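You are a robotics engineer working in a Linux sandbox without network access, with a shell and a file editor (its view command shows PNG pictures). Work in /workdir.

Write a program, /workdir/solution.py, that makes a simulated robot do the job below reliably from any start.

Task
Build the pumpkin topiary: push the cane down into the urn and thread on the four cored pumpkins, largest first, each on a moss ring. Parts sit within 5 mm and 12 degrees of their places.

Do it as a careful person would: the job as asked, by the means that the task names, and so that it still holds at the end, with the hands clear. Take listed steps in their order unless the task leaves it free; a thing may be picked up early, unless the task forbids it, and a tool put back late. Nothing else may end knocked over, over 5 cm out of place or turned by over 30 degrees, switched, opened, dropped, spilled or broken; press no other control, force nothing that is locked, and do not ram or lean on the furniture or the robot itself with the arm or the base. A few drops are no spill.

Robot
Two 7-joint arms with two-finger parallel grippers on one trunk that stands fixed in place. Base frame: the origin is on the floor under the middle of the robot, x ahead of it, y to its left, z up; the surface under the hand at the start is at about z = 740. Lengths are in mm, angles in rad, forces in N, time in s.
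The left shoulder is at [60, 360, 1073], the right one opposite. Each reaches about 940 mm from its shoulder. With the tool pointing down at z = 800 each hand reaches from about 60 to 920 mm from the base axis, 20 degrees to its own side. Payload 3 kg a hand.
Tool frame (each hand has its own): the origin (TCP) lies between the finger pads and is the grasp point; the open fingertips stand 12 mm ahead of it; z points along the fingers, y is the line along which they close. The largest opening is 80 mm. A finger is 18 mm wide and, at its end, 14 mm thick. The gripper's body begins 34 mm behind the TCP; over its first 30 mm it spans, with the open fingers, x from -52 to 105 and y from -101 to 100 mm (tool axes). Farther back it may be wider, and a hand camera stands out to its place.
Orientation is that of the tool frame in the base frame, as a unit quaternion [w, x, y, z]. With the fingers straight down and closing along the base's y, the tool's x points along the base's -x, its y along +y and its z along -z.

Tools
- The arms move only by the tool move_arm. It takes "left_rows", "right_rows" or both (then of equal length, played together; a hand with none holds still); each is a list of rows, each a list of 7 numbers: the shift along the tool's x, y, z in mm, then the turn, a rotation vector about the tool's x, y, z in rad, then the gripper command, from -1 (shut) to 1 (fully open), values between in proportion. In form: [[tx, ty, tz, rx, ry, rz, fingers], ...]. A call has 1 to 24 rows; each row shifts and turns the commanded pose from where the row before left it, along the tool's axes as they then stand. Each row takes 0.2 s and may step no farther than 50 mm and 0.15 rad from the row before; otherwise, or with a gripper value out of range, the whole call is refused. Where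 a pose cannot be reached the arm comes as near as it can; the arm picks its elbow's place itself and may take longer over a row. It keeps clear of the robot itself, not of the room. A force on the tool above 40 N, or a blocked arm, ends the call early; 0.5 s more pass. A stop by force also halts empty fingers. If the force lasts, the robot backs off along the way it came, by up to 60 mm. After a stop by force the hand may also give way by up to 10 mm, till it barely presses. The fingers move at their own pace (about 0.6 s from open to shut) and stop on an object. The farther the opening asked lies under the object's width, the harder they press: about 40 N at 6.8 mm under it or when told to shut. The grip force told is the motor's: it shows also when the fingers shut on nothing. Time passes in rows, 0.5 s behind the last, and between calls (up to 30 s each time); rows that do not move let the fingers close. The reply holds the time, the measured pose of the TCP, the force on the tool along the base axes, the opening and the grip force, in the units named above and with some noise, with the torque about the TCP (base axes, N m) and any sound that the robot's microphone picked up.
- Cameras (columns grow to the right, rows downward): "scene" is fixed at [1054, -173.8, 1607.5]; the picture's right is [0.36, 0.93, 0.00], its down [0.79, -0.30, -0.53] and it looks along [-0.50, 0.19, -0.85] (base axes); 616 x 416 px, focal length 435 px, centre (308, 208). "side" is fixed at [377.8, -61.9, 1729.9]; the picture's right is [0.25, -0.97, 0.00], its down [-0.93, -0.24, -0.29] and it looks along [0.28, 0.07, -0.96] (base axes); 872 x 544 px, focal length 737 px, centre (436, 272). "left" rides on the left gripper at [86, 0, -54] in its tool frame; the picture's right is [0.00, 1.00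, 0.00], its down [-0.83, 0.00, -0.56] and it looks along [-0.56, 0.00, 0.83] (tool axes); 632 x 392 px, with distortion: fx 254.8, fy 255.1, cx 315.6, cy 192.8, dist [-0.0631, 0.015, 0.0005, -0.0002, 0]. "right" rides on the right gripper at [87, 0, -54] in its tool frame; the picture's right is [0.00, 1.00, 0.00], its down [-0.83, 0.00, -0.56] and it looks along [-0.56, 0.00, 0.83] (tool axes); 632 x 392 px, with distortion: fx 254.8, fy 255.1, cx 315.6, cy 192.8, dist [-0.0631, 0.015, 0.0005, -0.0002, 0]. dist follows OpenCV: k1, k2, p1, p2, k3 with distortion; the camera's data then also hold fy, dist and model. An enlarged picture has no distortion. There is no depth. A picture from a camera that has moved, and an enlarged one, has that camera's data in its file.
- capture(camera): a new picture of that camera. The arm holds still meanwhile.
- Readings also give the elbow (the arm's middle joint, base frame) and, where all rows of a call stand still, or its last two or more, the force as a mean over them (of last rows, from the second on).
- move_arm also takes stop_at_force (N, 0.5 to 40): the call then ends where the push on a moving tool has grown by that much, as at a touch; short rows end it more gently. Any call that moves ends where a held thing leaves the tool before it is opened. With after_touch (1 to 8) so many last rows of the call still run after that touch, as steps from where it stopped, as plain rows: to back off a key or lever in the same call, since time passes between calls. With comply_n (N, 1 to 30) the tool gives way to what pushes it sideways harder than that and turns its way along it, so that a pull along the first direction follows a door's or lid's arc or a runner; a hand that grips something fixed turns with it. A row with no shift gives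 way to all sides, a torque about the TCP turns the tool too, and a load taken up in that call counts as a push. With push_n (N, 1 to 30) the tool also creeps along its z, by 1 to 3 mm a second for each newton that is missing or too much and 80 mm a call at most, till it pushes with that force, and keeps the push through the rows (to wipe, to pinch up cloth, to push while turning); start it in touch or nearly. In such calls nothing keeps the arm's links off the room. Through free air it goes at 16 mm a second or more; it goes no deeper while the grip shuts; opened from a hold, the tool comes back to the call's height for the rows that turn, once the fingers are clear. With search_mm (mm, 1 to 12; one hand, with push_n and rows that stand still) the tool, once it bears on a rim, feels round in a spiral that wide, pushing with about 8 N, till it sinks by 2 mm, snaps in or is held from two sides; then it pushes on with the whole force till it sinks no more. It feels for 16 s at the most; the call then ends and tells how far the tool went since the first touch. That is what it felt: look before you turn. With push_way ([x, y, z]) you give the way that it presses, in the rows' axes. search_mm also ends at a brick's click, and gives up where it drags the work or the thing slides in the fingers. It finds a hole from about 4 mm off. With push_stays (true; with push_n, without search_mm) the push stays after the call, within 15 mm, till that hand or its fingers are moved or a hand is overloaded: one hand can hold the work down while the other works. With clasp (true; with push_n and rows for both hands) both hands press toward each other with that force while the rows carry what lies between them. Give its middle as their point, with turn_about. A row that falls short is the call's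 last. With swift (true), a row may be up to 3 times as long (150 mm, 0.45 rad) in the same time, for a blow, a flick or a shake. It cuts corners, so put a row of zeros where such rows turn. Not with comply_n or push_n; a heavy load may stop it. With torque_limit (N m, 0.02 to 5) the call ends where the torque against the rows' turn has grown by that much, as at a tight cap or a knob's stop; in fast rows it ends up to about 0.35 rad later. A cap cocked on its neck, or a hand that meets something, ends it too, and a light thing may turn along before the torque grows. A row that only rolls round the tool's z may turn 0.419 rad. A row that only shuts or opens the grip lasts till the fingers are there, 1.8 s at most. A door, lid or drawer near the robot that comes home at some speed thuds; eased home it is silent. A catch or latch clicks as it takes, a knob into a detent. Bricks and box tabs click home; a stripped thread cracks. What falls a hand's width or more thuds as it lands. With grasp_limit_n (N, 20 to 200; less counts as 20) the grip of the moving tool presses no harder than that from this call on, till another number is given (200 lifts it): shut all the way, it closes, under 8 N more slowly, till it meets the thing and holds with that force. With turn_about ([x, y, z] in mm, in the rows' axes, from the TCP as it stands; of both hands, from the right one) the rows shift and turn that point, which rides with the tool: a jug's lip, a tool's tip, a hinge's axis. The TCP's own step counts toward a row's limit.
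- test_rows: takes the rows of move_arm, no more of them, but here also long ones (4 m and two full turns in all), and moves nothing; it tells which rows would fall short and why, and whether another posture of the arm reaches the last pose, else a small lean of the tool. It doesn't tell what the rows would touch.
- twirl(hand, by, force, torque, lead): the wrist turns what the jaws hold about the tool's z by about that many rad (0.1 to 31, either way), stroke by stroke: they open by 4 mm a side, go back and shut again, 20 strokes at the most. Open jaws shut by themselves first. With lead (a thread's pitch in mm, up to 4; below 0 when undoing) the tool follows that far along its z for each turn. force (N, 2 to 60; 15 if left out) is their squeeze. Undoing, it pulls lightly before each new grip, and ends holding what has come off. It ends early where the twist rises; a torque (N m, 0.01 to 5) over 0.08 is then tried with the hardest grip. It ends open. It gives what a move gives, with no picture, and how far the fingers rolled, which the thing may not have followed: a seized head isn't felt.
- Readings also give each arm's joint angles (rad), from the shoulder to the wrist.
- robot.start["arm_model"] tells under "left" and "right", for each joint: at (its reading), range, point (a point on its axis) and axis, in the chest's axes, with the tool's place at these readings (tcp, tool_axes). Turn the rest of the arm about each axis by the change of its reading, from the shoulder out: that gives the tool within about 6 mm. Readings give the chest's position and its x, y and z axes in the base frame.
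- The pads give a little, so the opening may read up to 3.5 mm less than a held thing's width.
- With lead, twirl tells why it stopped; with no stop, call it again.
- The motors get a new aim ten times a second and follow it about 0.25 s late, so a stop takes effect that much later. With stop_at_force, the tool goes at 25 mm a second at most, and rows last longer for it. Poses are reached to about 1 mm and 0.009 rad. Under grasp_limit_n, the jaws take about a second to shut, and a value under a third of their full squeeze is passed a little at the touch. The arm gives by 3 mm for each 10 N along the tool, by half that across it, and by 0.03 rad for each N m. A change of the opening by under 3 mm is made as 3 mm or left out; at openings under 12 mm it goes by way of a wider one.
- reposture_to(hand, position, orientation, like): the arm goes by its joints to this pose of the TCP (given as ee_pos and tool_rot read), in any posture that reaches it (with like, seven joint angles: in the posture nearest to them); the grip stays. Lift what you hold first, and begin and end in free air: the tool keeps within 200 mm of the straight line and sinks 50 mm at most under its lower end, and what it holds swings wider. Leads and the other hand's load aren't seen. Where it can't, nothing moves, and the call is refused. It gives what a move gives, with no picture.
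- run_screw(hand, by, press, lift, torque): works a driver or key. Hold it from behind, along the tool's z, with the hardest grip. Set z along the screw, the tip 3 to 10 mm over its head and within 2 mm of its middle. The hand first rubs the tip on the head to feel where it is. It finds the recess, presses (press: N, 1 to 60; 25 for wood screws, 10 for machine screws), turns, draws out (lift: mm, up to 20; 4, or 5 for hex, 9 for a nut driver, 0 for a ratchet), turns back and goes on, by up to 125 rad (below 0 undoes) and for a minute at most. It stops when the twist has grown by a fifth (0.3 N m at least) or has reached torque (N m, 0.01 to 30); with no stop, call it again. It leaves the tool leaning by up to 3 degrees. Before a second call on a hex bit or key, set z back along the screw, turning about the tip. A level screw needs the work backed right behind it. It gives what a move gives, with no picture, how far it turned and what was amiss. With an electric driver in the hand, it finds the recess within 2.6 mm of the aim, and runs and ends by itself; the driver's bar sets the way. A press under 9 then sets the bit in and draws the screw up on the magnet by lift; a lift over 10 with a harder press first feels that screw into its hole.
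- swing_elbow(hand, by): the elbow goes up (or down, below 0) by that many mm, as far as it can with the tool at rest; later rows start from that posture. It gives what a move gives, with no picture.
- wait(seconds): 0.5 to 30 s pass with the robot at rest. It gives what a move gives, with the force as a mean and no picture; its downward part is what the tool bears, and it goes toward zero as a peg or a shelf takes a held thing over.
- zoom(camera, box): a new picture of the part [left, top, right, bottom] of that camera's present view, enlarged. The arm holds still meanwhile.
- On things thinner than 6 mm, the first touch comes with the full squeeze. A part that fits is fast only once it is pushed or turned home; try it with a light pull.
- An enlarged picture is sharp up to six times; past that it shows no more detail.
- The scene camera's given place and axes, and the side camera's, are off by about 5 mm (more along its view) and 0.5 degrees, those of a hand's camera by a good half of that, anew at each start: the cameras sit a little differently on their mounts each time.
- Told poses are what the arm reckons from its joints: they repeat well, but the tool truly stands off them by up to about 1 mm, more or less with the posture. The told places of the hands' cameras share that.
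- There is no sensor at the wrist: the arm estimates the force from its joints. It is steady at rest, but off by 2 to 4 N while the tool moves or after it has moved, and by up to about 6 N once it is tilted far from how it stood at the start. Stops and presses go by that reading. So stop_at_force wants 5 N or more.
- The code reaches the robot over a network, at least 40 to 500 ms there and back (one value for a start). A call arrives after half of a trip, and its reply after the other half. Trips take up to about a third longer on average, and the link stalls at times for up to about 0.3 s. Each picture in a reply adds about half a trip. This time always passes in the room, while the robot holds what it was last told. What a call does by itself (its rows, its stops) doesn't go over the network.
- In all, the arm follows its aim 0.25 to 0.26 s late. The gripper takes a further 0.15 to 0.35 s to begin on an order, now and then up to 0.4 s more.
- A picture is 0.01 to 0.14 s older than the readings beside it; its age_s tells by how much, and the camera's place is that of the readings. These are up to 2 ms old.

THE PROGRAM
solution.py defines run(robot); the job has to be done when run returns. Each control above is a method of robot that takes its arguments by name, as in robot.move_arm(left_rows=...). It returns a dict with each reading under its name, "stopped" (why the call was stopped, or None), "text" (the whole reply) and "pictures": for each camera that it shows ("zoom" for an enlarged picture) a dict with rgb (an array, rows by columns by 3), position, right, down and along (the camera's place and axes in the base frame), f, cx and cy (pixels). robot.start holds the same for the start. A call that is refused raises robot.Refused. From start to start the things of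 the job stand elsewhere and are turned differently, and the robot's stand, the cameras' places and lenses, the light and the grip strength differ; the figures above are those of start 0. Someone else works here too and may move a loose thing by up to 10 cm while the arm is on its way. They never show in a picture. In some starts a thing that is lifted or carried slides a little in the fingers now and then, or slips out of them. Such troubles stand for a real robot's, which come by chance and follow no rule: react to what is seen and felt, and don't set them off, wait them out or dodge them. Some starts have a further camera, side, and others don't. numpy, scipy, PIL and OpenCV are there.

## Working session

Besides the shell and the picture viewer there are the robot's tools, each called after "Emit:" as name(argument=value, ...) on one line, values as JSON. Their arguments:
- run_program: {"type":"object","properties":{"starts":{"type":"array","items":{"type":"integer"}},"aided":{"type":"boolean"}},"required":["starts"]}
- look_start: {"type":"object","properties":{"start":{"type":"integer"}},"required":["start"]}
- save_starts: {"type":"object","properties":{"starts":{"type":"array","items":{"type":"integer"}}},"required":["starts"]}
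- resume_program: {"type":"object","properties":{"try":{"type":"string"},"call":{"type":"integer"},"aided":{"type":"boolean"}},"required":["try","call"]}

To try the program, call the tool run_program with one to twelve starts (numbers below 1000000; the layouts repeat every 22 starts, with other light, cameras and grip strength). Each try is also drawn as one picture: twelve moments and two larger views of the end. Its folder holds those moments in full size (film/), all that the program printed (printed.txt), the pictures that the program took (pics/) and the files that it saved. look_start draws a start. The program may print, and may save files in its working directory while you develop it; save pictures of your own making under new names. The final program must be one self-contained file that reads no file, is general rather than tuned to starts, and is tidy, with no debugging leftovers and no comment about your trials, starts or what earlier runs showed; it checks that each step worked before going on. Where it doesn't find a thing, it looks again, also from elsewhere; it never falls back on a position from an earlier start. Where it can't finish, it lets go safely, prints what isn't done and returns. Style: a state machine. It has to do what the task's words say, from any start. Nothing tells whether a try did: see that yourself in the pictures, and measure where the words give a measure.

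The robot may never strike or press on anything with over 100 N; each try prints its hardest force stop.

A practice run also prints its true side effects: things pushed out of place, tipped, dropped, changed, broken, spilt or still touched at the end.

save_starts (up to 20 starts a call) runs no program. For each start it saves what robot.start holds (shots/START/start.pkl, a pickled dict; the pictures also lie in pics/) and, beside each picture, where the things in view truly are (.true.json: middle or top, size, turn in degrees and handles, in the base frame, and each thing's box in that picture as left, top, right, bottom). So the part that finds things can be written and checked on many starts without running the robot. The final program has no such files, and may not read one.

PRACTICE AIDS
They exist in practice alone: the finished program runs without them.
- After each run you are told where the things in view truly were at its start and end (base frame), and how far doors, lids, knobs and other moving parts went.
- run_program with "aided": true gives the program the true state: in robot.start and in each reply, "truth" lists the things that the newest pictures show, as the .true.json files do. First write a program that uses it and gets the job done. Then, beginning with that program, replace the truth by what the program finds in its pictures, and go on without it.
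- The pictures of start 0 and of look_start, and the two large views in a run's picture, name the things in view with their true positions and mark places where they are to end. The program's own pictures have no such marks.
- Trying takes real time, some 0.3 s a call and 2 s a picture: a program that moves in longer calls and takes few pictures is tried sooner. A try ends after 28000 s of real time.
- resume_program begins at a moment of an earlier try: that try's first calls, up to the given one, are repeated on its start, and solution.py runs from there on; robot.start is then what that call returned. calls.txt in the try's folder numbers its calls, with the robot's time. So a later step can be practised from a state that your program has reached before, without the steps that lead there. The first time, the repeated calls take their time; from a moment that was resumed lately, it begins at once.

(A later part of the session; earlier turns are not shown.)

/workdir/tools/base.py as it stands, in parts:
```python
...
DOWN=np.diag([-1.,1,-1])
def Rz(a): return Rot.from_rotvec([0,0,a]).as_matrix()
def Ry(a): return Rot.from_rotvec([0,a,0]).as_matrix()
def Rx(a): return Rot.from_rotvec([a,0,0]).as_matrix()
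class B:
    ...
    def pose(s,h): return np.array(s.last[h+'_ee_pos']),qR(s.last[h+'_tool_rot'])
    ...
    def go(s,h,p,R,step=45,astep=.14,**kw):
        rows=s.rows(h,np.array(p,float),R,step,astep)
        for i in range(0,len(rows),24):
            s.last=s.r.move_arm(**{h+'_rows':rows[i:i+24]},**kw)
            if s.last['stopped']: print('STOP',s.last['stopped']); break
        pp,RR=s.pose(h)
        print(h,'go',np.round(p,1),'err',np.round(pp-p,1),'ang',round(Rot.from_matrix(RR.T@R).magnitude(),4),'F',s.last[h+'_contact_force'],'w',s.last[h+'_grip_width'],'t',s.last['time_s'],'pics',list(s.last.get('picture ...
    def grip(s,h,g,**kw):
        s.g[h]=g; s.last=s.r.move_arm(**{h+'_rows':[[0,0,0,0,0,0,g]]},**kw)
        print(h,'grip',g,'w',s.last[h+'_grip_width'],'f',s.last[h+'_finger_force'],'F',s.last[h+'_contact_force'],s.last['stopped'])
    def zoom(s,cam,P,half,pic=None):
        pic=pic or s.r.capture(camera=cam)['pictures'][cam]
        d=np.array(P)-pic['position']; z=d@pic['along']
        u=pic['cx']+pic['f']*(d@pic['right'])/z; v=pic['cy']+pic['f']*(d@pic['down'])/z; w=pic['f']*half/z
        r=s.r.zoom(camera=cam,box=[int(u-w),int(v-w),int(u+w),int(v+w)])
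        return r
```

```bash
cd /workdir; cat > tools/tile.py <<'E'
import sys,numpy as np,cv2,os
# usage: tile.py out cols width files...
out,cols,w=sys.argv[1],int(sys.argv[2]),int(sys.argv[3]); ims=[]
for f in sys.argv[4:]:
    im=cv2.imread(f); h=int(w*im.shape[0]/im.shape[1]); im=cv2.resize(im,(w,h),interpolation=cv2.INTER_AREA)
    cv2.putText(im,os.path.basename(f)[:-4],(3,14),0,0.5,(0,255,255),1); ims.append(im)
H=max(i.shape[0] for i in ims)
ims=[np.pad(i,((0,H-i.shape[0]),(0,0),(0,0))) for i in ims]
while len(ims)%cols: ims.append(np.zeros_like(ims[0]))
cv2.imwrite(out,np.vstack([np.hstack(ims[i:i+cols]) for i in range(0,len(ims),cols)]))
E
python3 tools/tile.py view/a.png 3 632 runs/005_start18/pics/*zoom.png; head -c 1500 runs/005_start18/printed.txt
```

```text
['Refused', 'start']
left go [659.8 260.  843.1] err [-0.2  0.3  0.6] ang 0.0045 F [-1.6, 0.6, -0.3] w 80.0 t 2.0 pics []
{'position': array([573.3, 260.9, 896.8]), 'right': array([-8.e-04,  1.e+00,  3.e-04]), 'down': array([8.279e-01, 5.000e-04, 5.608e-01]), 'along': array([ 5.608e-01,  6.000e-04, -8.279e-01]), 'f': 829.1, 'cx': 321.2, 'cy': 195.6, 'age_s': 0.099, 'rgb': (389, 632, 3)}
time_s: 2.0
left_ee_pos: [659.6, 260.3, 843.7]
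left_tool_rot: [-0.002, 0.0, 1.0, -0.001]
left_contact_force: [-1.6, 0.6, -0.3]
left_ft_torque: [-0.1, -0.21, 0.02]
left_grip_width: 80.0
left_finger_force: 0.0
left_joint angles: [0.115, 0.506, 0.049, 1.995, -0.035, 0.644, 0.187]
left_elbow: [282.9, 330.0, 1309.2]
right_ee_pos: [533.6, -234.1, 1028.0]
right_tool_rot: [0.0, 0.0, 1.0, 0.0]
right_contact_force: [1.4, -0.7, -0.4]
right_ft_torque: [0.21, 0.22, 0.08]
right_grip_width: 80.0
right_finger_force: 0.0
right_joint angles: [0.159, -0.12, 0.099, 2.327, 0.014, 0.935, 0.25]
right_elbow: [102.2, -345.0, 1397.0]
left joints allow a turn about the tool's z of: [4.363, -2.443]
chest position: [-0.4, -0.1, 1073.2]
chest axes: [[1.0, 0.0, 0.0002], [0.0, 1.0, 0.0001], [-0.0002, -0.0001, 1.0]]
left go [772.8 118.  856.1] err [-0.4 -0.3 -0.3] ang 0.004 F [-1.3, 1.5, -0.1] w 80.0 t 3.8 pics []
{'position': array([686.1, 117.7, 909.2]), 'right': array([-6.0e-04,  1.0e+00,  3.8e-03]), 'down': array([ 0.8253, -0.0017,  0.5647]), 'along': array([ 0.5647,  0.0035, -0.8253]), 'f': 821.8, 'cx': 321.1, 'cy': 197.
```

View /workdir/view/a.png

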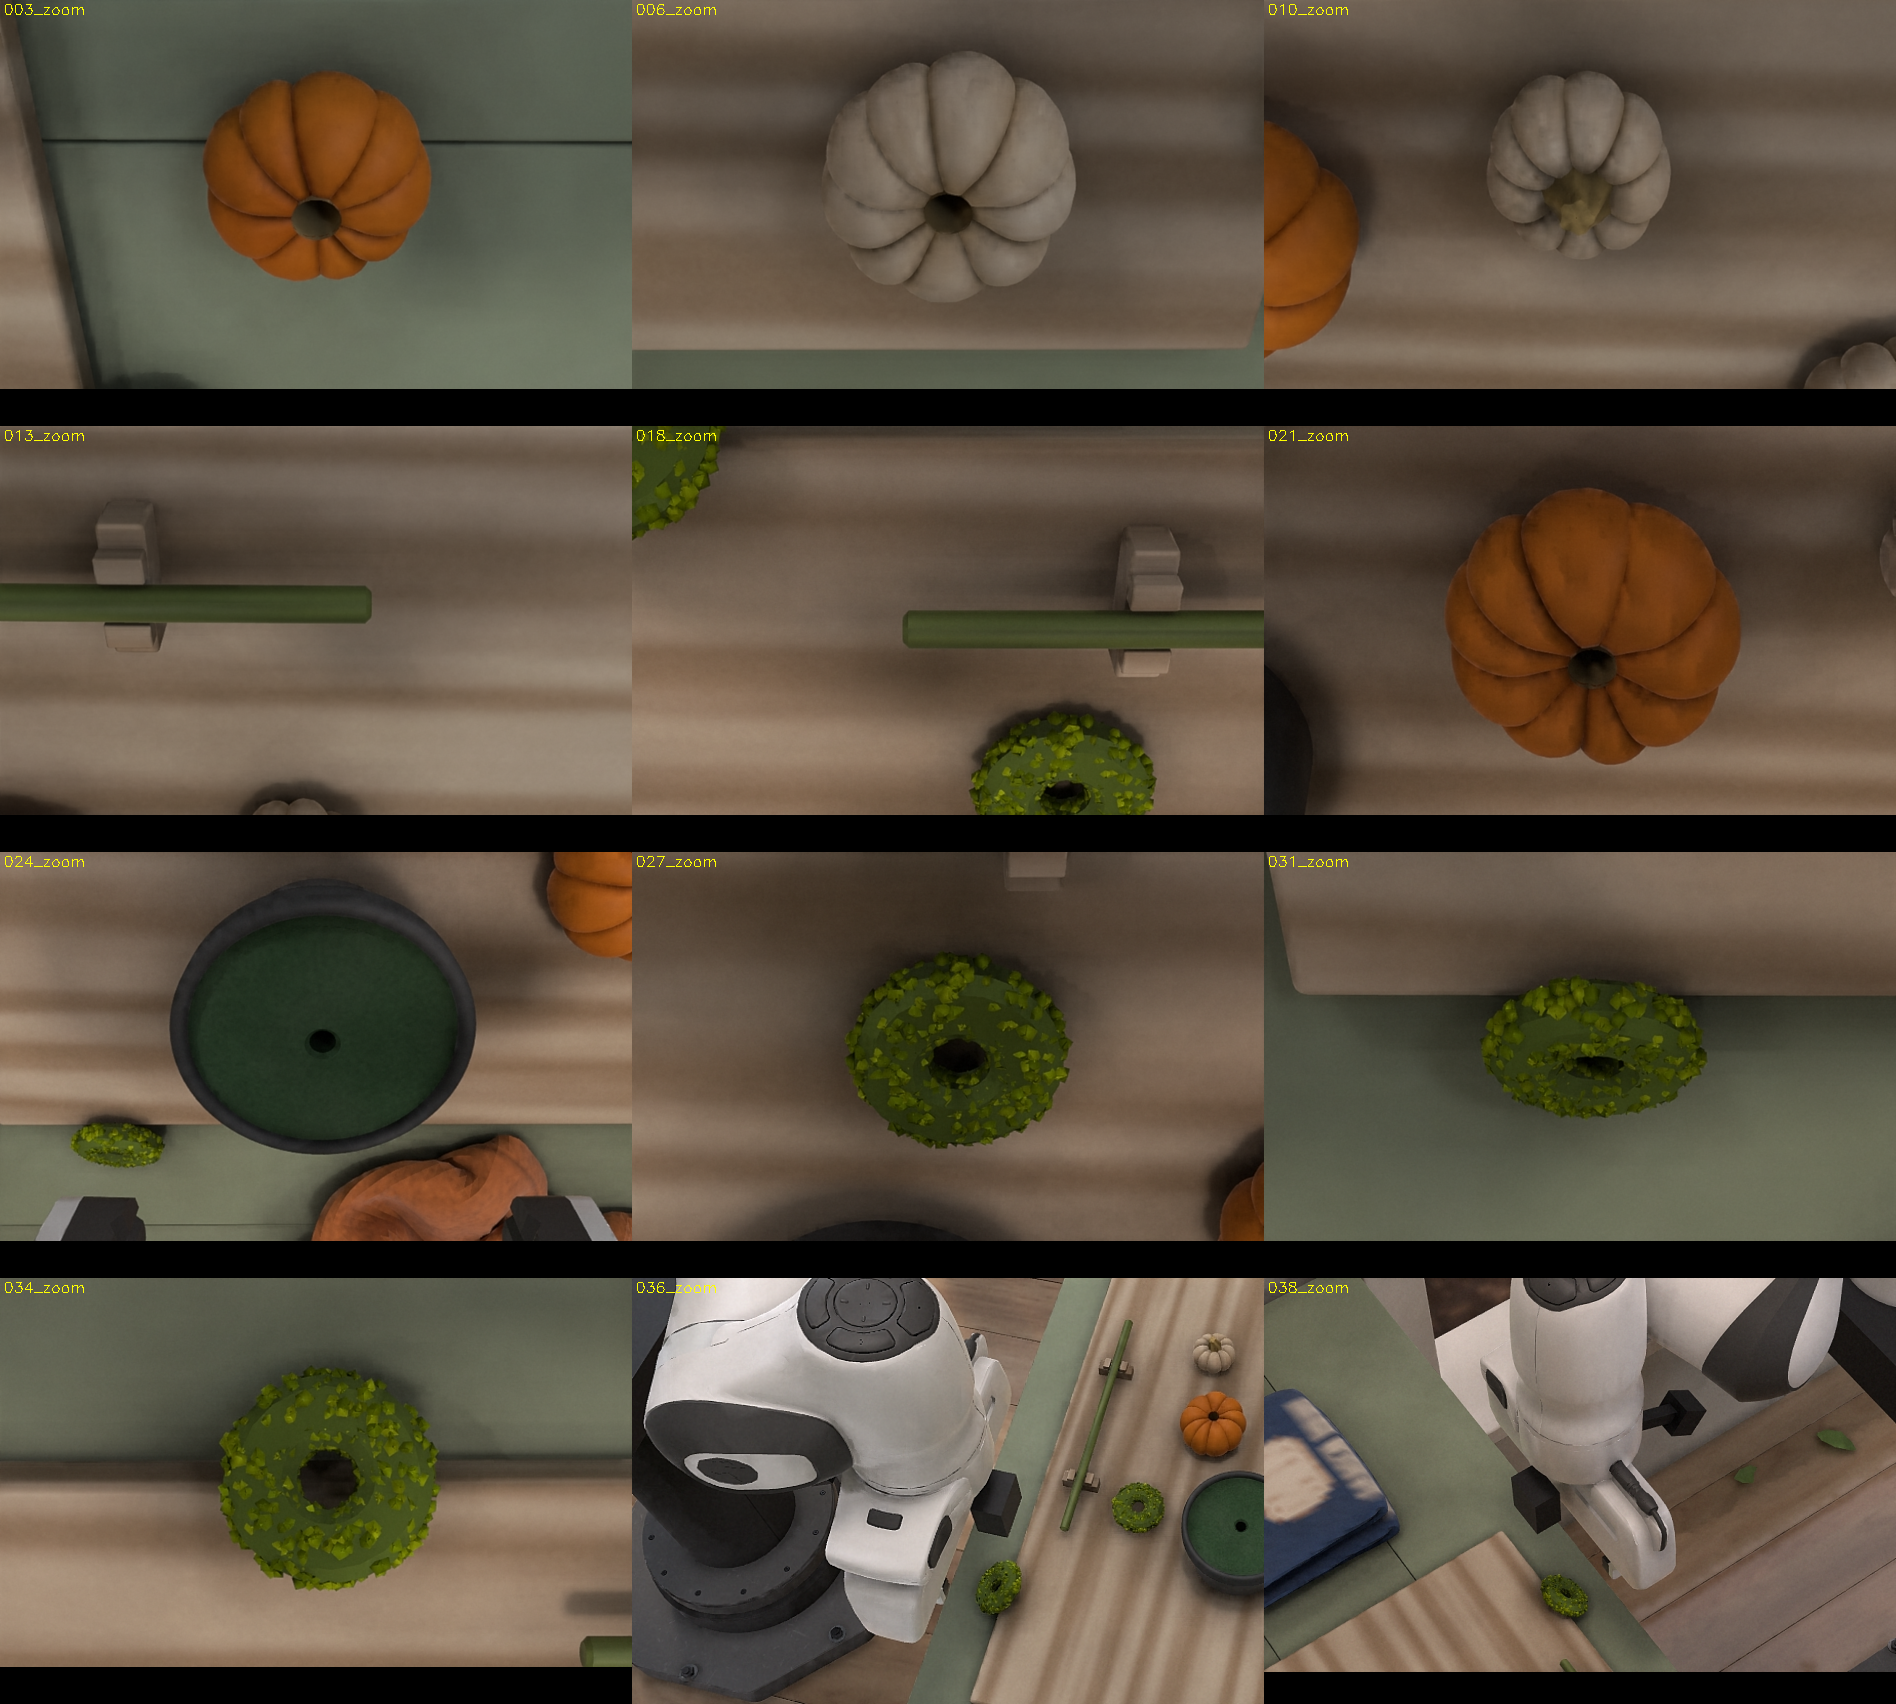

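```bash
cd /workdir
cat > tools/kin.py <<'E'
import numpy as np
from scipy.spatial.transform import Rotation as Rot
def rotm(ax,a):
    x,y,z=ax; K=np.array([[0,-z,y],[z,0,-x],[-y,x,0]]); return np.eye(3)+np.sin(a)*K+(1-np.cos(a))*K@K
class Arm:
    def __init__(s,start,h):
        m=start['arm_model'][h]; c=np.array(start['chest position'])
        s.at=np.array(m['at']); s.rng=np.array(m['range']); s.pt=np.array(m['point'])+c
        s.ax=np.array(m['axis']); s.ax/=np.linalg.norm(s.ax,axis=1)[:,None]; s.tcp=np.array(m['tcp'])+c; s.R=np.array(m['tool_axes']).T
    def fk(s,q):
        R=np.eye(3); t=np.zeros(3); P=[];A=[]
        for i in range(7):
            P.append(R@s.pt[i]+t); A.append(R@s.ax[i])
            Ri=rotm(s.ax[i],q[i]-s.at[i]); t=t+R@(s.pt[i]-Ri@s.pt[i]); R=R@Ri
        return R@s.tcp+t,R@s.R,np.array(P),np.array(A)
    def ik(s,p,R,q,it=60):
        q=np.array(q,float)
        for _ in range(it):
            pp,RR,P,A=s.fk(q)
            e=np.r_[(p-pp)/300,Rot.from_matrix(R@RR.T).as_rotvec()]
            if np.linalg.norm(e)<1e-3: return q,True
            J=np.vstack([np.cross(A,pp-P).T/300,A.T])
            dq=J.T@np.linalg.solve(J@J.T+2e-3*np.eye(6),e)
            q=np.clip(q+dq*min(1,.4/np.abs(dq).max()),s.rng[:,0]+.03,s.rng[:,1]-.03)
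        return q,False
E
python3 - <<'E'
import sys,pickle; sys.path.insert(0,'/workdir/tools')
from kin import *; from base import *
st=pickle.load(open('/workdir/shots/0/start.pkl','rb'))
for h,sg in(('left',1),('right',-1)):
  a=Arm(st,h)
  p,R,P,A=a.fk(np.zeros(7)); print(np.round(P),np.round(A,2),np.round(p),np.round(R,2))
a=Arm(st,'left')
for z in(760,1000):
  for tilt in (0,10,20,30,45,60,90):
    q=a.at
    for r in range(500,1100,5):
        q2,ok=a.ik(np.array([60+r,360,z]),Ry(-np.radians(tilt))@DOWN,q)
        if not ok: break
        q=q2
    print(z,tilt,r-5,np.round(q,2))
E
```

```text
[[  60.  360. 1073.]
 [  60.  360. 1073.]
 [  60.  360. 1389.]
 [ 142.  360. 1389.]
 [  60.  360. 1773.]
 [  60.  360. 1773.]
 [ -28.  360. 1880.]] [[ 0.  0. -1.]
 [ 0.  1.  0.]
 [-0.  0. -1.]
 [ 0.  1.  0.]
 [ 0.  0. -1.]
 [-0.  1.  0.]
 [-0.  0. -1.]] [ -28.  360. 1980.] [[ 1.  0.  0.]
 [-0.  1. -0.]
 [-0.  0.  1.]]
[[  60. -360. 1073.]
 [  60. -360. 1073.]
 [  60. -360. 1389.]
 [ 142. -360. 1389.]
 [  60. -360. 1773.]
 [  60. -360. 1773.]
 [ -28. -360. 1880.]] [[ 0.  0.  1.]
 [ 0.  1.  0.]
 [ 0. -0.  1.]
 [-0.  1.  0.]
 [ 0. -0.  1.]
 [-0.  1.  0.]
 [ 0. -0.  1.]] [ -28. -360. 1980.] [[ 1. -0.  0.]
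 [ 0.  1. -0.]
 [-0.  0.  1.]]
760 0 795 [ 0.    1.34 -0.    0.7   0.    1.11 -0.  ]
760 10 830 [-0.01  1.42  0.02  0.59 -0.02  0.96  0.01]
760 20 855 [-0.03  1.43  0.09  0.64 -0.11  0.73  0.03]
760 30 495 [ 0.18  0.19  0.08  1.91 -0.02  1.03  0.27]
760 45 495 [ 0.18  0.19  0.08  1.91 -0.02  1.03  0.27]
760 60 495 [ 0.18  0.19  0.08  1.91 -0.02  1.03  0.27]
760 90 495 [ 0.18  0.19  0.08  1.91 -0.02  1.03  0.27]
1000 0 795 [ 0.01  1.11 -0.02  0.5   0.02  1.53 -0.  ]
1000 10 830 [ 0.01  1.06 -0.03  0.64  0.03  1.27 -0.01]
1000 20 865 [ 0.02  1.1  -0.05  0.62  0.04  1.07 -0.01]
1000 30 895 [ 0.02  1.16 -0.07  0.59  0.07  0.86 -0.02]
1000 45 925 [ 0.07  1.21 -0.18  0.64  0.24  0.51 -0.08]
1000 60 495 [ 0.18  0.19  0.08  1.91 -0.02  1.03  0.27]
1000 90 495 [ 0.18  0.19  0.08  1.91 -0.02  1.03  0.27]
```

```bash
cd /workdir; python3 - <<'E'
import sys,pickle; sys.path.insert(0,'/workdir/tools')
from kin import *; from base import *
st=pickle.load(open('/workdir/shots/0/start.pkl','rb'))
def path(a,q,poses):
    for p,R in poses:
        p0,R0,_,_=a.fk(q); rv=Rot.from_matrix(R0.T@R).as_rotvec()
        for t in np.linspace(0,1,12)[1:]:
            q,ok=a.ik(p0+(np.array(p)-p0)*t,R0@Rot.from_rotvec(rv*t).as_matrix(),q)
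            if not ok: return q,False
    return q,True
a=Arm(st,'right')
for urn in [(690,-90),(760,-150),(806,-103),(754,-19),(755,40),(740,90),(782,183)]:
  for cam,sg in(('up',1),('down',-1)):
    # camera side at pick: +y for up
    R0=Rz(-sg*np.pi/2)@DOWN
    o=''
    for az in(0,20,40,60):
        R1=Rz(-np.radians(az))@Rx(np.pi/2)@R0
        q,ok=path(a,a.at,[((615,urn[1],768),R0),((615,urn[1],1000),R0),((615,urn[1],1000),Rx(np.pi/2)@R0),((*urn,960),R1),((*urn,900),R1)])
        o+=f' | {az}:'+(str(np.round(q,1)) if ok else 'no')
    print(urn,cam,np.round(R1[:,0]),o)
E
```

```text
(690, -90) up [0. 0. 1.]  | 0:[0.  0.8 0.1 1.7 1.6 1.4 0.6] | 20:[0.  0.7 0.2 1.9 2.  1.2 0.4] | 40:[0.1 0.6 0.2 2.1 2.4 1.1 0.2] | 60:no
(690, -90) down [-0.  0. -1.]  | 0:[-0.3  0.9  0.6  1.7  1.3  1.2 -2.5] | 20:[-0.4  0.8  0.6  1.9  1.8  1.  -2.8] | 40:[-0.4  0.7  0.7  2.   2.3  0.9 -3.1] | 60:no
(760, -150) up [0. 0. 1.]  | 0:[-0.   1.   0.   1.4  1.6  1.6  0.8] | 20:[0.  0.8 0.  1.7 1.9 1.3 0.6] | 40:[0.1 0.7 0.1 1.9 2.3 1.1 0.4] | 60:[0.1 0.7 0.1 1.9 2.8 1.  0.1]
(760, -150) down [-0.  0. -1.]  | 0:[-0.3  1.   0.4  1.4  1.3  1.4 -2.3] | 20:[-0.3  0.9  0.5  1.7  1.7  1.1 -2.6] | 40:[-0.3  0.8  0.5  1.8  2.1  0.9 -2.9] | 60:[-0.3  0.7  0.5  1.9  2.7  0.9 -3.2]
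(806, -103) up [0. 0. 1.]  | 0:[0.  1.2 0.1 1.1 1.5 1.5 0.9] | 20:[0.1 1.  0.1 1.4 1.9 1.2 0.7] | 40:[0.1 0.8 0.1 1.6 2.3 1.  0.4] | 60:[0.2 0.8 0.1 1.7 2.8 0.9 0.1]
(806, -103) down [-0.  0. -1.]  | 0:[-0.2  1.2  0.5  1.1  1.2  1.3 -2.2] | 20:[-0.2  1.   0.5  1.4  1.6  1.  -2.5] | 40:[-0.2  0.9  0.6  1.6  2.1  0.8 -2.9] | 60:[-0.2  0.9  0.6  1.7  2.7  0.8 -3.3]
(754, -19) up [0. 0. 1.]  | 0:[0.2 1.  0.  1.3 1.7 1.4 0.8] | 20:[0.2 0.9 0.1 1.6 2.  1.2 0.6] | 40:[0.3 0.8 0.1 1.7 2.5 1.  0.3] | 60:no
(754, -19) down [-0.  0. -1.]  | 0:[-0.3  1.2  0.7  1.3  1.1  1.  -2.3] | 20:[-0.3  1.1  0.8  1.6  1.6  0.7 -2.7] | 40:[-0.3  1.1  0.9  1.7  2.2  0.6 -3.2] | 60:no
(755, 40) up [0. 0. 1.]  | 0:[ 0.3  1.1 -0.1  1.2  1.8  1.4  0.8] | 20:[ 0.4  0.9 -0.   1.5  2.2  1.1  0.6] | 40:[ 0.5  0.8 -0.   1.6  2.6  0.9  0.3] | 60:no
(755, 40) down [-0.  0. -1.]  | 0:[-0.3  1.4  1.   1.3  0.9  0.9 -2.2] | 20:[-0.4  1.4  1.2  1.5  1.3  0.4 -2.6] | 40:[-0.4  1.5  1.2  1.5  2.2  0.3 -3.6] | 60:no
(740, 90) up [0. 0. 1.]  | 0:[ 0.5  1.1 -0.1  1.2  1.9  1.4  0.8] | 20:[ 0.5  0.9 -0.1  1.5  2.3  1.1  0.6] | 40:[ 0.6  0.9 -0.1  1.6  2.7  0.9  0.3] | 60:no
(740, 90) down [-0.  0. -1.]  | 0:[-0.3  1.5  1.2  1.3  0.6  0.7 -2.1] | 20:[-0.4  1.7  1.5  1.5  0.8  0.2 -2.5] | 40:no | 60:no
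(782, 183) up [0. 0. 1.]  | 0:no | 20:no | 40:no | 60:no
(782, 183) down [-0.  0. -1.]  | 0:no | 20:[ 0.1  1.7  1.4  0.9  0.6  0.3 -2.2] | 40:no | 60:no
```

```bash
cd /workdir; cat >> tools/base.py <<'E'
    def exact(s,h,p,R,**kw):
        s.go(h,p,R,**kw)
        for _ in range(2):
            pp,RR=s.pose(h)
            if np.linalg.norm(pp-p)<.3 and Rot.from_matrix(RR.T@R).magnitude()<.003: break
            s.go(h,p,R)
    def camto(s,h,P,d,R):
        along=R@np.array([-.56,0,.83]); s.go(h,np.array(P)-along*d-R@np.array([86,0,-54]),R)
    def say(s,h,tag=''):
        L=s.last; print(tag,L[h+'_ee_pos'],'F',L[h+'_contact_force'],'T',L[h+'_ft_torque'],'w',L[h+'_grip_width'],L[h+'_finger_force'],'stop',L['stopped'],[l for l in L['text'].split('\n') if not l.startswith(('left','right','chest','time'))])
    def things(s,r):
        return [(t['name'][:9],t['centre'],t['tilt']) for t in r.get('truth',[]) if not t['name'].startswith(('fold','index','topi'))]
E
cat tools/base.py > solution.py; cat >> solution.py <<'E'
def run(robot):
    b=B(robot); T=robot.start['truth']
    th={}
    for t in T: th.setdefault(t['name'],[]).append(np.array(t['centre']))
    c=th['garden cane'][0]; u=th['iron urn'][0]
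    b.go('left',[600,330,1050],DOWN)
    R0=Rz(-np.pi/2+np.radians(-1))@DOWN
    g=c+[0,20,0]
    b.g['right']=-.2
    b.go('right',g+[0,0,100],R0)
    b.exact('right',g+[0,0,20],R0)
    b.exact('right',g,R0,step=10)
    b.grip('right',-1); b.say('right')
    b.go('right',g+[0,0,230],R0)
    R1=Rx(np.pi/2)@Rz(-np.pi/2)@DOWN
    b.go('right',g+[0,0,230],R1)
    R2=Rz(-.35)@R1
    H=np.array([u[0],u[1],812.])
    b.exact('right',H+[0,0,131.5+12],R2)
    b.camto('left',H,200,Rz(-.9)@DOWN)
    r=b.zoom('left',H,40); print(b.things(r))
    for i in range(7):
        p,R=b.pose('right')
        b.last=robot.move_arm(right_rows=[[-2.5,0,0,0,0,0,-1]]*4,stop_at_force=25); b.say('right','down')
        if b.last['stopped']: break
    r=b.zoom('left',H,60); print(b.things(r))
    b.last=robot.move_arm(right_rows=[[0,0,0,0,0,0,-1]]*10,push_n=26,push_way=[-1,0,0]); b.say('right','push')
    r=b.zoom('left',H,60); print(b.things(r))
    b.grip('right',0); b.say('right')
    p,R=b.pose('right'); b.go('right',p-R[:,2]*70,R)
    r=b.zoom('left',H,60); print(b.things(r))
    b.go('right',p-R[:,2]*120+[0,0,150],R)
    b.go('right',[650,-250,1050],DOWN)
    r=robot.capture(camera='side'); print(b.things(r))
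E
```

```text
(no output)
```

Emit:
run_program(starts=[12], aided=true)

```text
start 12: the program crashed; ended at 24 s after 17 calls; force stops 2, the hardest at 40 N; side effects: tp cane is still touched; picture: runs/006_start12/film.png
truly, at the start (base frame, mm): iron urn middle [754.0, -19.0, 782.0], turned -91.0 degrees; moss ring middle [682.0, 82.0, 759.0], turned -99.0 degrees; large cored pumpkin middle [723.0, -227.0, 771.0], turned 74.0 degrees; moss ring middle [831.0, 192.0, 759.0], turned 101.0 degrees; medium cored pumpkin middle [823.0, 93.0, 769.0], turned -151.0 degrees; moss ring middle [595.0, 174.0, 759.0], turned -51.0 degrees; small cored pumpkin middle [755.0, 236.0, 767.0], turned -155.0 degrees; moss ring middle [611.0, -232.0, 759.0], turned -141.0 degrees; stemmed cored pumpkin middle [823.0, -115.0, 771.0], turned -169.0 degrees; garden cane middle [614.0, -18.0, 768.0], turned 179.0 degrees; topiary board middle [714.0, -19.0, 754.0], turned -91.0 degrees; folded blue t-shirt middle [763.0, -413.0, 771.0], turned -89.0 degrees; folded blue t-shirt middle [761.0, -410.0, 750.0], turned -91.0 degrees
truly, at the end (base frame, mm): iron urn middle [756.0, -19.0, 782.0], turned -91.0 degrees; moss ring middle [682.0, 82.0, 759.0], turned -99.0 degrees; large cored pumpkin middle [723.0, -227.0, 771.0], turned 74.0 degrees; moss ring middle [831.0, 192.0, 759.0], turned 101.0 degrees; medium cored pumpkin middle [823.0, 93.0, 769.0], turned -151.0 degrees; moss ring middle [595.0, 174.0, 759.0], turned -51.0 degrees; small cored pumpkin middle [754.0, 236.0, 767.0], turned -155.0 degrees; moss ring middle [611.0, -232.0, 759.0], turned -141.0 degrees; stemmed cored pumpkin middle [823.0, -115.0, 771.0], turned -169.0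 degrees; garden cane middle [755.0, -16.0, 935.0], turned 83.0 degrees; topiary board middle [714.0, -19.0, 754.0], turned -91.0 degrees; orange t-shirt middle [977.0, -26.0, 766.0], its own corners (two of the hem, then the upper outer ends) [[995.0, -34.0, 741.0], [961.0, 24.0, 741.0], [939.0, 60.0, 745.0], [1043.0, -99.0, 741.0]], the middle of its top edge [977.0, 88.0, 741.0], 24% lying open; folded blue t-shirt middle [763.0, -413.0, 771.0], turned -89.0 degrees; folded blue t-shirt middle [761.0, -410.0, 750.0], turned -91.0 degrees
1  0.1] ang 0.0035 F [0.4, -0.6, -1.1] w 80.0 t 1.4 pics []
right go [614.   2. 868.] err [ 0.8 -1.  -0.4] ang 0.0049 F [-0.8, 0.5, -0.7] w 31.4 t 5.2 pics []
right go [614.   2. 788.] err [0.1 0.5 0.5] ang 0.0031 F [-0.1, 0.7, -2.8] w 31.4 t 7.0 pics []
right go [614.   2. 788.] err [-0.5  0.5 -0.2] ang 0.0021 F [-0.4, 0.5, -0.7] w 31.4 t 7.8 pics []
right go [614.   2. 788.] err [-0.2  0.1 -0.1] ang 0.0031 F [-0.4, 1.1, -1.0] w 31.4 t 8.7 pics []
STOP stopped in row 2 (right hand): the force on the tool passed its limit at 40 N (the readings are from after the stop); the commanded pose is now the measured one
right go [614.   2. 768.] err [-0.1  0.6  7.4] ang 0.009 F [1.0, 1.4, -0.8] w 31.4 t 9.8 pics []
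right go [614.   2. 768.] err [0.9 0.6 5.1] ang 0.0298 F [-3.1, 1.4, 4.7] w 31.4 t 10.7 pics []
right go [614.   2. 768.] err [1.1 0.8 4.8] ang 0.0326 F [-7.0, 0.3, 15.5] w 31.4 t 11.5 pics []
right grip -1 w 6.4 f 38.0 F [-6.7, 1.5, 11.5] None
 [614.3, 2.6, 770.9] F [-6.7, 1.5, 11.5] T [-0.33, -1.78, -0.11] w 6.4 38.0 stop None ['stops so far: 1, the hardest at 40 N']
right go [614.   2. 998.] err [10.9 -2.2 -8.3] ang 0.0525 F [1.1, 1.2, -2.4] w 6.4 t 14.6 pics []
right go [614.   2. 998.] err [ 0.9  0.  -0.2] ang 0.0071 F [-1.7, -0.6, 1.4] w 6.4 t 17.6 pics []
right go [754.  -19.  955.5] err [-0.7  0.1  0.1] ang 0.0018 F [-1.3, -1.1, 2.1] w 6.4 t 19.0 pics []
right go [754.  -19.  955.5] err [ 0.3  0.3 -0.1] ang 0.0017 F [-0.7, 0.1, 0.8] w 6.4 t 19.9 pics []
right go [754.  -19.  955.5] err [0.2 0.3 0.1] ang 0.0017 F [-0.7, 0.0, 0.8] w 6.4 t 20.7 pics []
STOP stopped in row 9 (left hand): the force on the tool passed its limit at 40 N (the readings are from after the stop) (hand on the other arm); the commanded pose is now the measured one
left go [737.8   1.4 924. ] err [-15.9  38.5  15.3] ang 0.0991 F [-2.1, -0.5, -0.9] w 80.0 t 23.2 pics []
Traceback (most recent call last):
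  File "solution.py", line 69, in run
    r=b.zoom('left',H,40); print(b.things(r))
                                 ~~~~~~~~^^^
  File "solution.py", line 48, in things
    return [(t['name'][:9],t['centre'],t['tilt']) for t in r.get('truth',[]) if not t['name'].startswith(('fold','index','topi'))]
                                       ~^^^^^^^^
KeyError: 'tilt'
```

```bash
cd /workdir; cat > tools/base.py <<'E'
import numpy as np, pickle, time
from scipy.spatial.transform import Rotation as Rot
def qR(q): return Rot.from_quat([q[1],q[2],q[3],q[0]]).as_matrix()
def Rq(R):
    q=Rot.from_matrix(R).as_quat(); return [float(q[3]),float(q[0]),float(q[1]),float(q[2])]
DOWN=np.diag([-1.,1,-1])
def Rz(a): return Rot.from_rotvec([0,0,np.radians(a)]).as_matrix()
def Ry(a): return Rot.from_rotvec([0,np.radians(a),0]).as_matrix()
def Rx(a): return Rot.from_rotvec([np.radians(a),0,0]).as_matrix()
class B:
    def __init__(s,robot):
        s.r=robot; s.last=robot.start; s.g={h:(1. if s.last[h+'_finger_force']<5 and s.last[h+'_grip_width']>70 else -1.) for h in('left','right')}
        s.cmd={h:s.pose(h) for h in s.g}
    def pose(s,h): return np.array(s.last[h+'_ee_pos']),qR(s.last[h+'_tool_rot'])
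    def rows(s,h,p,R,step=45,astep=.14):
        p0,R0=s.cmd[h]; rv=Rot.from_matrix(R0.T@R).as_rotvec()
        n=int(max(1,np.ceil(np.linalg.norm(p-p0)/step),np.ceil(np.linalg.norm(rv)/astep)))
        out=[];Rc=R0
        for i in range(n):
            out.append([float(v) for v in (*(Rc.T@(p-p0)/n),*(rv/n),s.g[h])]); Rc=Rc@Rot.from_rotvec(rv/n).as_matrix()
        return out
    def go(s,h,p,R,step=45,astep=.14,**kw):
        p=np.array(p,float); rows=s.rows(h,p,R,step,astep); s.cmd[h]=(p,R)
        for i in range(0,len(rows),24):
            s.last=s.r.move_arm(**{h+'_rows':rows[i:i+24]},**kw)
            if s.last['stopped']: s.cmd[h]=s.pose(h); break
        pp,RR=s.pose(h)
        print(h,'go',np.round(p,1),'err',np.round(pp-p,1),'ang',round(Rot.from_matrix(RR.T@R).magnitude(),4),'F',s.last[h+'_contact_force'],'w',s.last[h+'_grip_width'],'t',s.last['time_s'],s.extra())
    def extra(s): return [l for l in s.last['text'].split('\n') if not l.startswith(('left','right','chest','time','stops so'))] or ''
    def grip(s,h,g,**kw):
        s.g[h]=g; s.last=s.r.move_arm(**{h+'_rows':[[0,0,0,0,0,0,g]]},**kw); s.say(h,'grip')
    def zoom(s,cam,P,half,pic=None):
        if cam in s.g:
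            p,R=s.pose(cam); pic=dict(position=p+R@[86,0,-54],right=R@[0,1,0],down=R@[-.83,0,-.56],along=R@[-.56,0,.83],**{k:s.r.start['pictures'][cam][k] for k in('f','cx','cy')}) if 'pictures' in s.r.start and cam in s.r.start['pictures'] else dict(position=p+R@[86,0,-54],right=R@[0,1,0],down=R@[-.83,0,-.56],along=R@[-.56,0,.83],f=255,cx=316,cy=196)
        else: pic=pic or s.r.capture(camera=cam)['pictures'][cam]
        d=np.array(P)-pic['position']; z=d@pic['along']
        u=pic['cx']+pic['f']*(d@pic['right'])/z; v=pic['cy']+pic['f']*(d@pic['down'])/z; w=pic['f']*half/z
        return s.r.zoom(camera=cam,box=[max(0,int(u-w)),max(0,int(v-w)),int(u+w),min(391,int(v+w))])
    def exact(s,h,p,R,**kw):
        p=np.array(p,float); s.go(h,p,R,**kw)
        for _ in range(2):
            pp,RR=s.pose(h)
            if np.linalg.norm(pp-p)<.3 and Rot.from_matrix(RR.T@R).magnitude()<.003: break
            c,C=s.cmd[h]; s.go(h,c+p-pp,R@RR.T@C)
    def camto(s,h,P,d,R):
        along=R@np.array([-.56,0,.83]); s.go(h,np.array(P)-along*d-R@np.array([86,0,-54]),R)
    def say(s,h,tag=''):
        L=s.last; print(tag,L[h+'_ee_pos'],'F',L[h+'_contact_force'],'T',L[h+'_ft_torque'],'w',L[h+'_grip_width'],L[h+'_finger_force'],s.extra())
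    def things(s,r,only=''):
        return [(t['name'][:9],t['centre'],t.get('tilt')) for t in r.get('truth',[]) if t['name'].startswith(('iron','garden','moss','large','medium','small','stemmed')) and t['name'].startswith(only)]
E
cat tools/base.py > solution.py; cat >> solution.py <<'E'
def run(robot):
    b=B(robot); T=robot.start['truth']
    th={}
    for t in T: th.setdefault(t['name'],[]).append(np.array(t['centre']))
    c=th['garden cane'][0]; u=th['iron urn'][0]
    b.go('left',[600,330,1050],DOWN)
    R0=Ry(-20)@Rz(-91)@DOWN
    g=c+[0,20,0]
    b.g['right']=-.4
    b.go('right',g+[0,0,100],R0)
    b.exact('right',g-20*R0[:,2],R0)
    b.go('right',g-2*R0[:,2],R0,step=10)
    b.grip('right',-1); 
    b.go('right',g+[0,0,230],R0)
    R1=Rx(90)@Rz(-90)@DOWN
    b.go('right',g+[0,0,230],R1)
    R2=Rz(-20)@R1
    H=np.array([u[0],u[1],812.])
    b.exact('right',H+[0,0,131.5+12]-2*R2[:,2],R2)
    RB=Rz(-50)@Ry(-30)@DOWN
    b.go('left',[600,200,1000],RB)
    b.camto('left',H,250,RB)
    r=b.zoom('left',H,40); print(b.things(r,('iron','gar')))
    for i in range(7):
        p,R=b.cmd['right']
        b.go('right',p-[0,0,10],R,step=3,stop_at_force=25)
        if b.last['stopped']: break
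    r=b.zoom('left',H,60); print(b.things(r,('iron','gar')))
    b.last=robot.move_arm(right_rows=[[0,0,0,0,0,0,-1]]*10,push_n=26,push_way=[-1,0,0]); b.say('right','push'); b.cmd['right']=b.pose('right')
    r=b.zoom('left',H,60); print(b.things(r,('iron','gar')))
    b.grip('right',0)
    p,R=b.pose('right'); b.go('right',p-R[:,2]*70,R)
    r=b.zoom('left',H,60); print(b.things(r,('iron','gar')))
    b.go('right',p-R[:,2]*120+[0,0,150],R)
    b.go('right',[650,-250,1050],DOWN)
    b.go('left',[600,250,1050],DOWN)
    r=robot.capture(camera='side'); print(b.things(r))
E
```

```text
(no output)
```

Emit:
run_program(starts=[12], aided=true)

```text
start 12: the program ran to its end; ended at 49 s after 32 calls; force stops 0; side effects: none; picture: runs/007_start12/film.png
truly, at the start (base frame, mm): iron urn middle [754.0, -19.0, 782.0], turned -91.0 degrees; moss ring middle [682.0, 82.0, 759.0], turned -99.0 degrees; large cored pumpkin middle [723.0, -227.0, 771.0], turned 74.0 degrees; moss ring middle [831.0, 192.0, 759.0], turned 101.0 degrees; medium cored pumpkin middle [823.0, 93.0, 769.0], turned -151.0 degrees; moss ring middle [595.0, 174.0, 759.0], turned -51.0 degrees; small cored pumpkin middle [755.0, 236.0, 767.0], turned -155.0 degrees; moss ring middle [611.0, -232.0, 759.0], turned -141.0 degrees; stemmed cored pumpkin middle [823.0, -115.0, 771.0], turned -169.0 degrees; garden cane middle [614.0, -18.0, 768.0], turned 179.0 degrees; topiary board middle [714.0, -19.0, 754.0], turned -91.0 degrees; folded blue t-shirt middle [763.0, -413.0, 771.0], turned -89.0 degrees; folded blue t-shirt middle [761.0, -410.0, 750.0], turned -91.0 degrees
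truly, at the end (base frame, mm): iron urn middle [754.0, -19.0, 782.0], turned -91.0 degrees; moss ring middle [682.0, 82.0, 759.0], turned -99.0 degrees; large cored pumpkin middle [723.0, -227.0, 771.0], turned 74.0 degrees; moss ring middle [831.0, 192.0, 759.0], turned 101.0 degrees; medium cored pumpkin middle [823.0, 94.0, 769.0], turned -151.0 degrees; moss ring middle [595.0, 174.0, 759.0], turned -51.0 degrees; small cored pumpkin middle [755.0, 236.0, 767.0], turned -155.0 degrees; moss ring middle [611.0, -231.0, 759.0], turned -141.0 degrees; stemmed cored pumpkin middle [823.0, -115.0, 771.0], turned -169.0 degrees; garden cane middle [754.0, -19.0, 879.0], turned 85.0 degrees; folded blue t-shirt middle [763.0, -413.0, 771.0], turned -89.0 degrees; folded blue t-shirt middle [761.0, -410.0, 750.0], turned -91.0 degrees; topiary board middle [714.0, -18.0, 754.0], turned -91.0 degrees
right go [614.   2. 998.] err [0.4 0.4 0. ] ang 0.0 F [-1.5, 0.7, 2.3] w 6.7 t 15.3 
right go [753.3 -20.9 955.5] err [-0.5 -0.1  0.3] ang 0.0013 F [0.9, 0.7, 2.2] w 6.7 t 16.7 
right go [753.8 -20.8 955.2] err [ 0.3 -0.3  0.4] ang 0.0021 F [0.1, 1.7, 0.8] w 6.7 t 17.6 
right go [753.  -20.5 955.1] err [0.2 0.3 0.6] ang 0.0057 F [-0.6, 0.0, 1.2] w 6.7 t 18.4 
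left go [ 600.  200. 1000.] err [-1.   0.1  0.6] ang 0.0055 F [-0.4, 1.6, -1.6] w 80.0 t 20.6 
left go [674.6  75.6 917.9] err [ 0.2  2.  -0.1] ang 0.0048 F [-0.3, 1.2, 0.1] w 80.0 t 22.8 
[('iron urn', [754.0, -19.0, 782.0], 0), ('garden ca', [755.0, -17.0, 935.0], 180)]
right go [753.  -20.5 945.1] err [ 0.5 -0.6  0.5] ang 0.0029 F [0.1, 1.6, 0.3] w 6.7 t 24.5 
right go [753.  -20.5 935.1] err [0.4 0.1 2.5] ang 0.004 F [-1.8, -0.4, 5.5] w 6.7 t 25.9 
right go [753.  -20.5 925.1] err [-0.1 -0.1 -0.1] ang 0.004 F [-2.2, 1.3, 2.7] w 6.7 t 27.3 
right go [753.  -20.5 915.1] err [ 0.2 -0.5 -0.1] ang 0.004 F [-0.4, 2.1, 2.4] w 6.7 t 28.8 
right go [753.  -20.5 905.1] err [ 0.4 -0.6  0.8] ang 0.004 F [-0.4, 2.3, 2.6] w 6.7 t 30.2 
right go [753.  -20.5 895.1] err [ 0.7 -0.6  4. ] ang 0.0029 F [-1.3, -0.9, 8.0] w 6.7 t 31.6 
right go [753.  -20.5 885.1] err [ 1.   1.5 11.7] ang 0.013 F [-2.1, -2.0, 22.0] w 6.7 t 33.1 
[('iron urn', [754.0, -19.0, 782.0], 0), ('garden ca', [755.0, -16.0, 879.0], 178)]
push [754.7, -18.7, 886.4] F [-2.0, 2.1, 21.1] T [0.33, 0.18, -0.03] w 6.7 37.6 
[('iron urn', [754.0, -19.0, 782.0], 0), ('garden ca', [756.0, -16.0, 879.0], 178)]
grip [754.5, -18.8, 886.5] F [-0.6, 2.0, 0.5] T [0.35, 0.02, -0.07] w 39.7 0.0 
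right go [730.8 -84.7 885.5] err [ -2.1  -1.3 -10.1] ang 0.0136 F [0.5, 2.6, 3.5] w 39.7 t 39.2 
[('iron urn', [754.0, -19.0, 782.0], 0), ('garden ca', [754.0, -19.0, 879.0], 180)]
right go [ 713.8 -131.7 1034.8] err [-1.  -0.2 -9.8] ang 0.0157 F [0.6, 0.6, 0.0] w 39.7 t 40.9 
right go [ 650. -250. 1050.] err [-0.3  0.6 -8.1] ang 0.0146 F [-0.1, 0.2, -0.8] w 39.7 t 45.0 
left go [ 600.  250. 1050.] err [ 0.3 -0.3  0.5] ang 0.0028 F [-0.9, -0.5, -0.3] w 80.0 t 48.3 
[('iron urn', [754.0, -19.0, 782.0], 0), ('moss ring', [682.0, 82.0, 759.0], 0), ('large cor', [723.0, -227.0, 771.0], 0), ('moss ring', [831.0, 192.0, 759.0], 0), ('medium co', [823.0, 94.0, 769.0], 0), ('moss ring', [595.0, 174.0, 759.0], 0), ('small cor', [755.0, 236.0, 767.0], 0), ('moss ring', [611.0, -231.0, 759.0], 0), ('stemmed c', [823.0, -115.0, 771.0], 0), ('garden ca', [754.0, -19.0, 879.0], 180)]
```

```bash
cd /workdir
cat tools/base.py > solution.py; cat >> solution.py <<'E'
def run(robot):
    b=B(robot); 
    b.go('right',[650,-250,1050],DOWN); b.cmd['right']=b.pose('right')
    top=np.array([754,-19,990.5])
    RB=Rz(-80)@Ry(-75)@DOWN
    b.go('left',[700,250,1050],Rz(-80)@DOWN)
    b.go('left',[700,200,1000],RB)
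    b.camto('left',top,220,RB)
    RA=Rz(20)@DOWN
    b.g['right']=-1
    b.go('right',top+[0,0,40],RA)
    b.exact('right',top+[0,0,18],RA)
    r=b.zoom('left',top+[0,0,60],120); print(b.things(r,('iron','gar')))
    b.go('right',top+[0,0,-3],RA,step=2,stop_at_force=32)
    r=b.zoom('left',top,40); print(b.things(r,('iron','gar')))
    b.go('right',top+[0,0,50],RA)
    for name,P,dz,w,off in(('moss',[611,-231,759],7,.6,(0,0)),('large',[723,-227,771],3,1,(0,0))):
        P=np.array(P,float); b.g['right']=w
        b.go('right',[P[0],P[1],1040],RA)
        b.exact('right',P+[0,0,50],RA)
        b.go('right',P+[0,0,dz],RA,step=15)
        b.grip('right',-1)
        r=b.zoom('right',P,35)
        b.go('right',[P[0],P[1],1040],RA)
        b.go('right',[*top[:2],1040],RA)
        hb=P[2]-752+dz
        b.exact('right',top+[*off,hb+10],RA)
        r=b.zoom('left',top+[0,0,15],35); print(b.things(r,('iron','gar',name)))
        r=b.zoom('right',top+[0,0,15],45)
        b.go('right',top+[*off,-20],RA,step=3,stop_at_force=8)
        r=b.zoom('left',top+[0,0,0],55); print(b.things(r,('iron','gar',name)))
        b.grip('right',1)
        b.last=robot.wait(seconds=1); b.say('right')
        b.go('right',[*top[:2],1040],RA)
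        r=b.zoom('right',[*top[:2],820],55); print(b.things(r,('iron','gar',name)))
E
```

```text
(no output)
```

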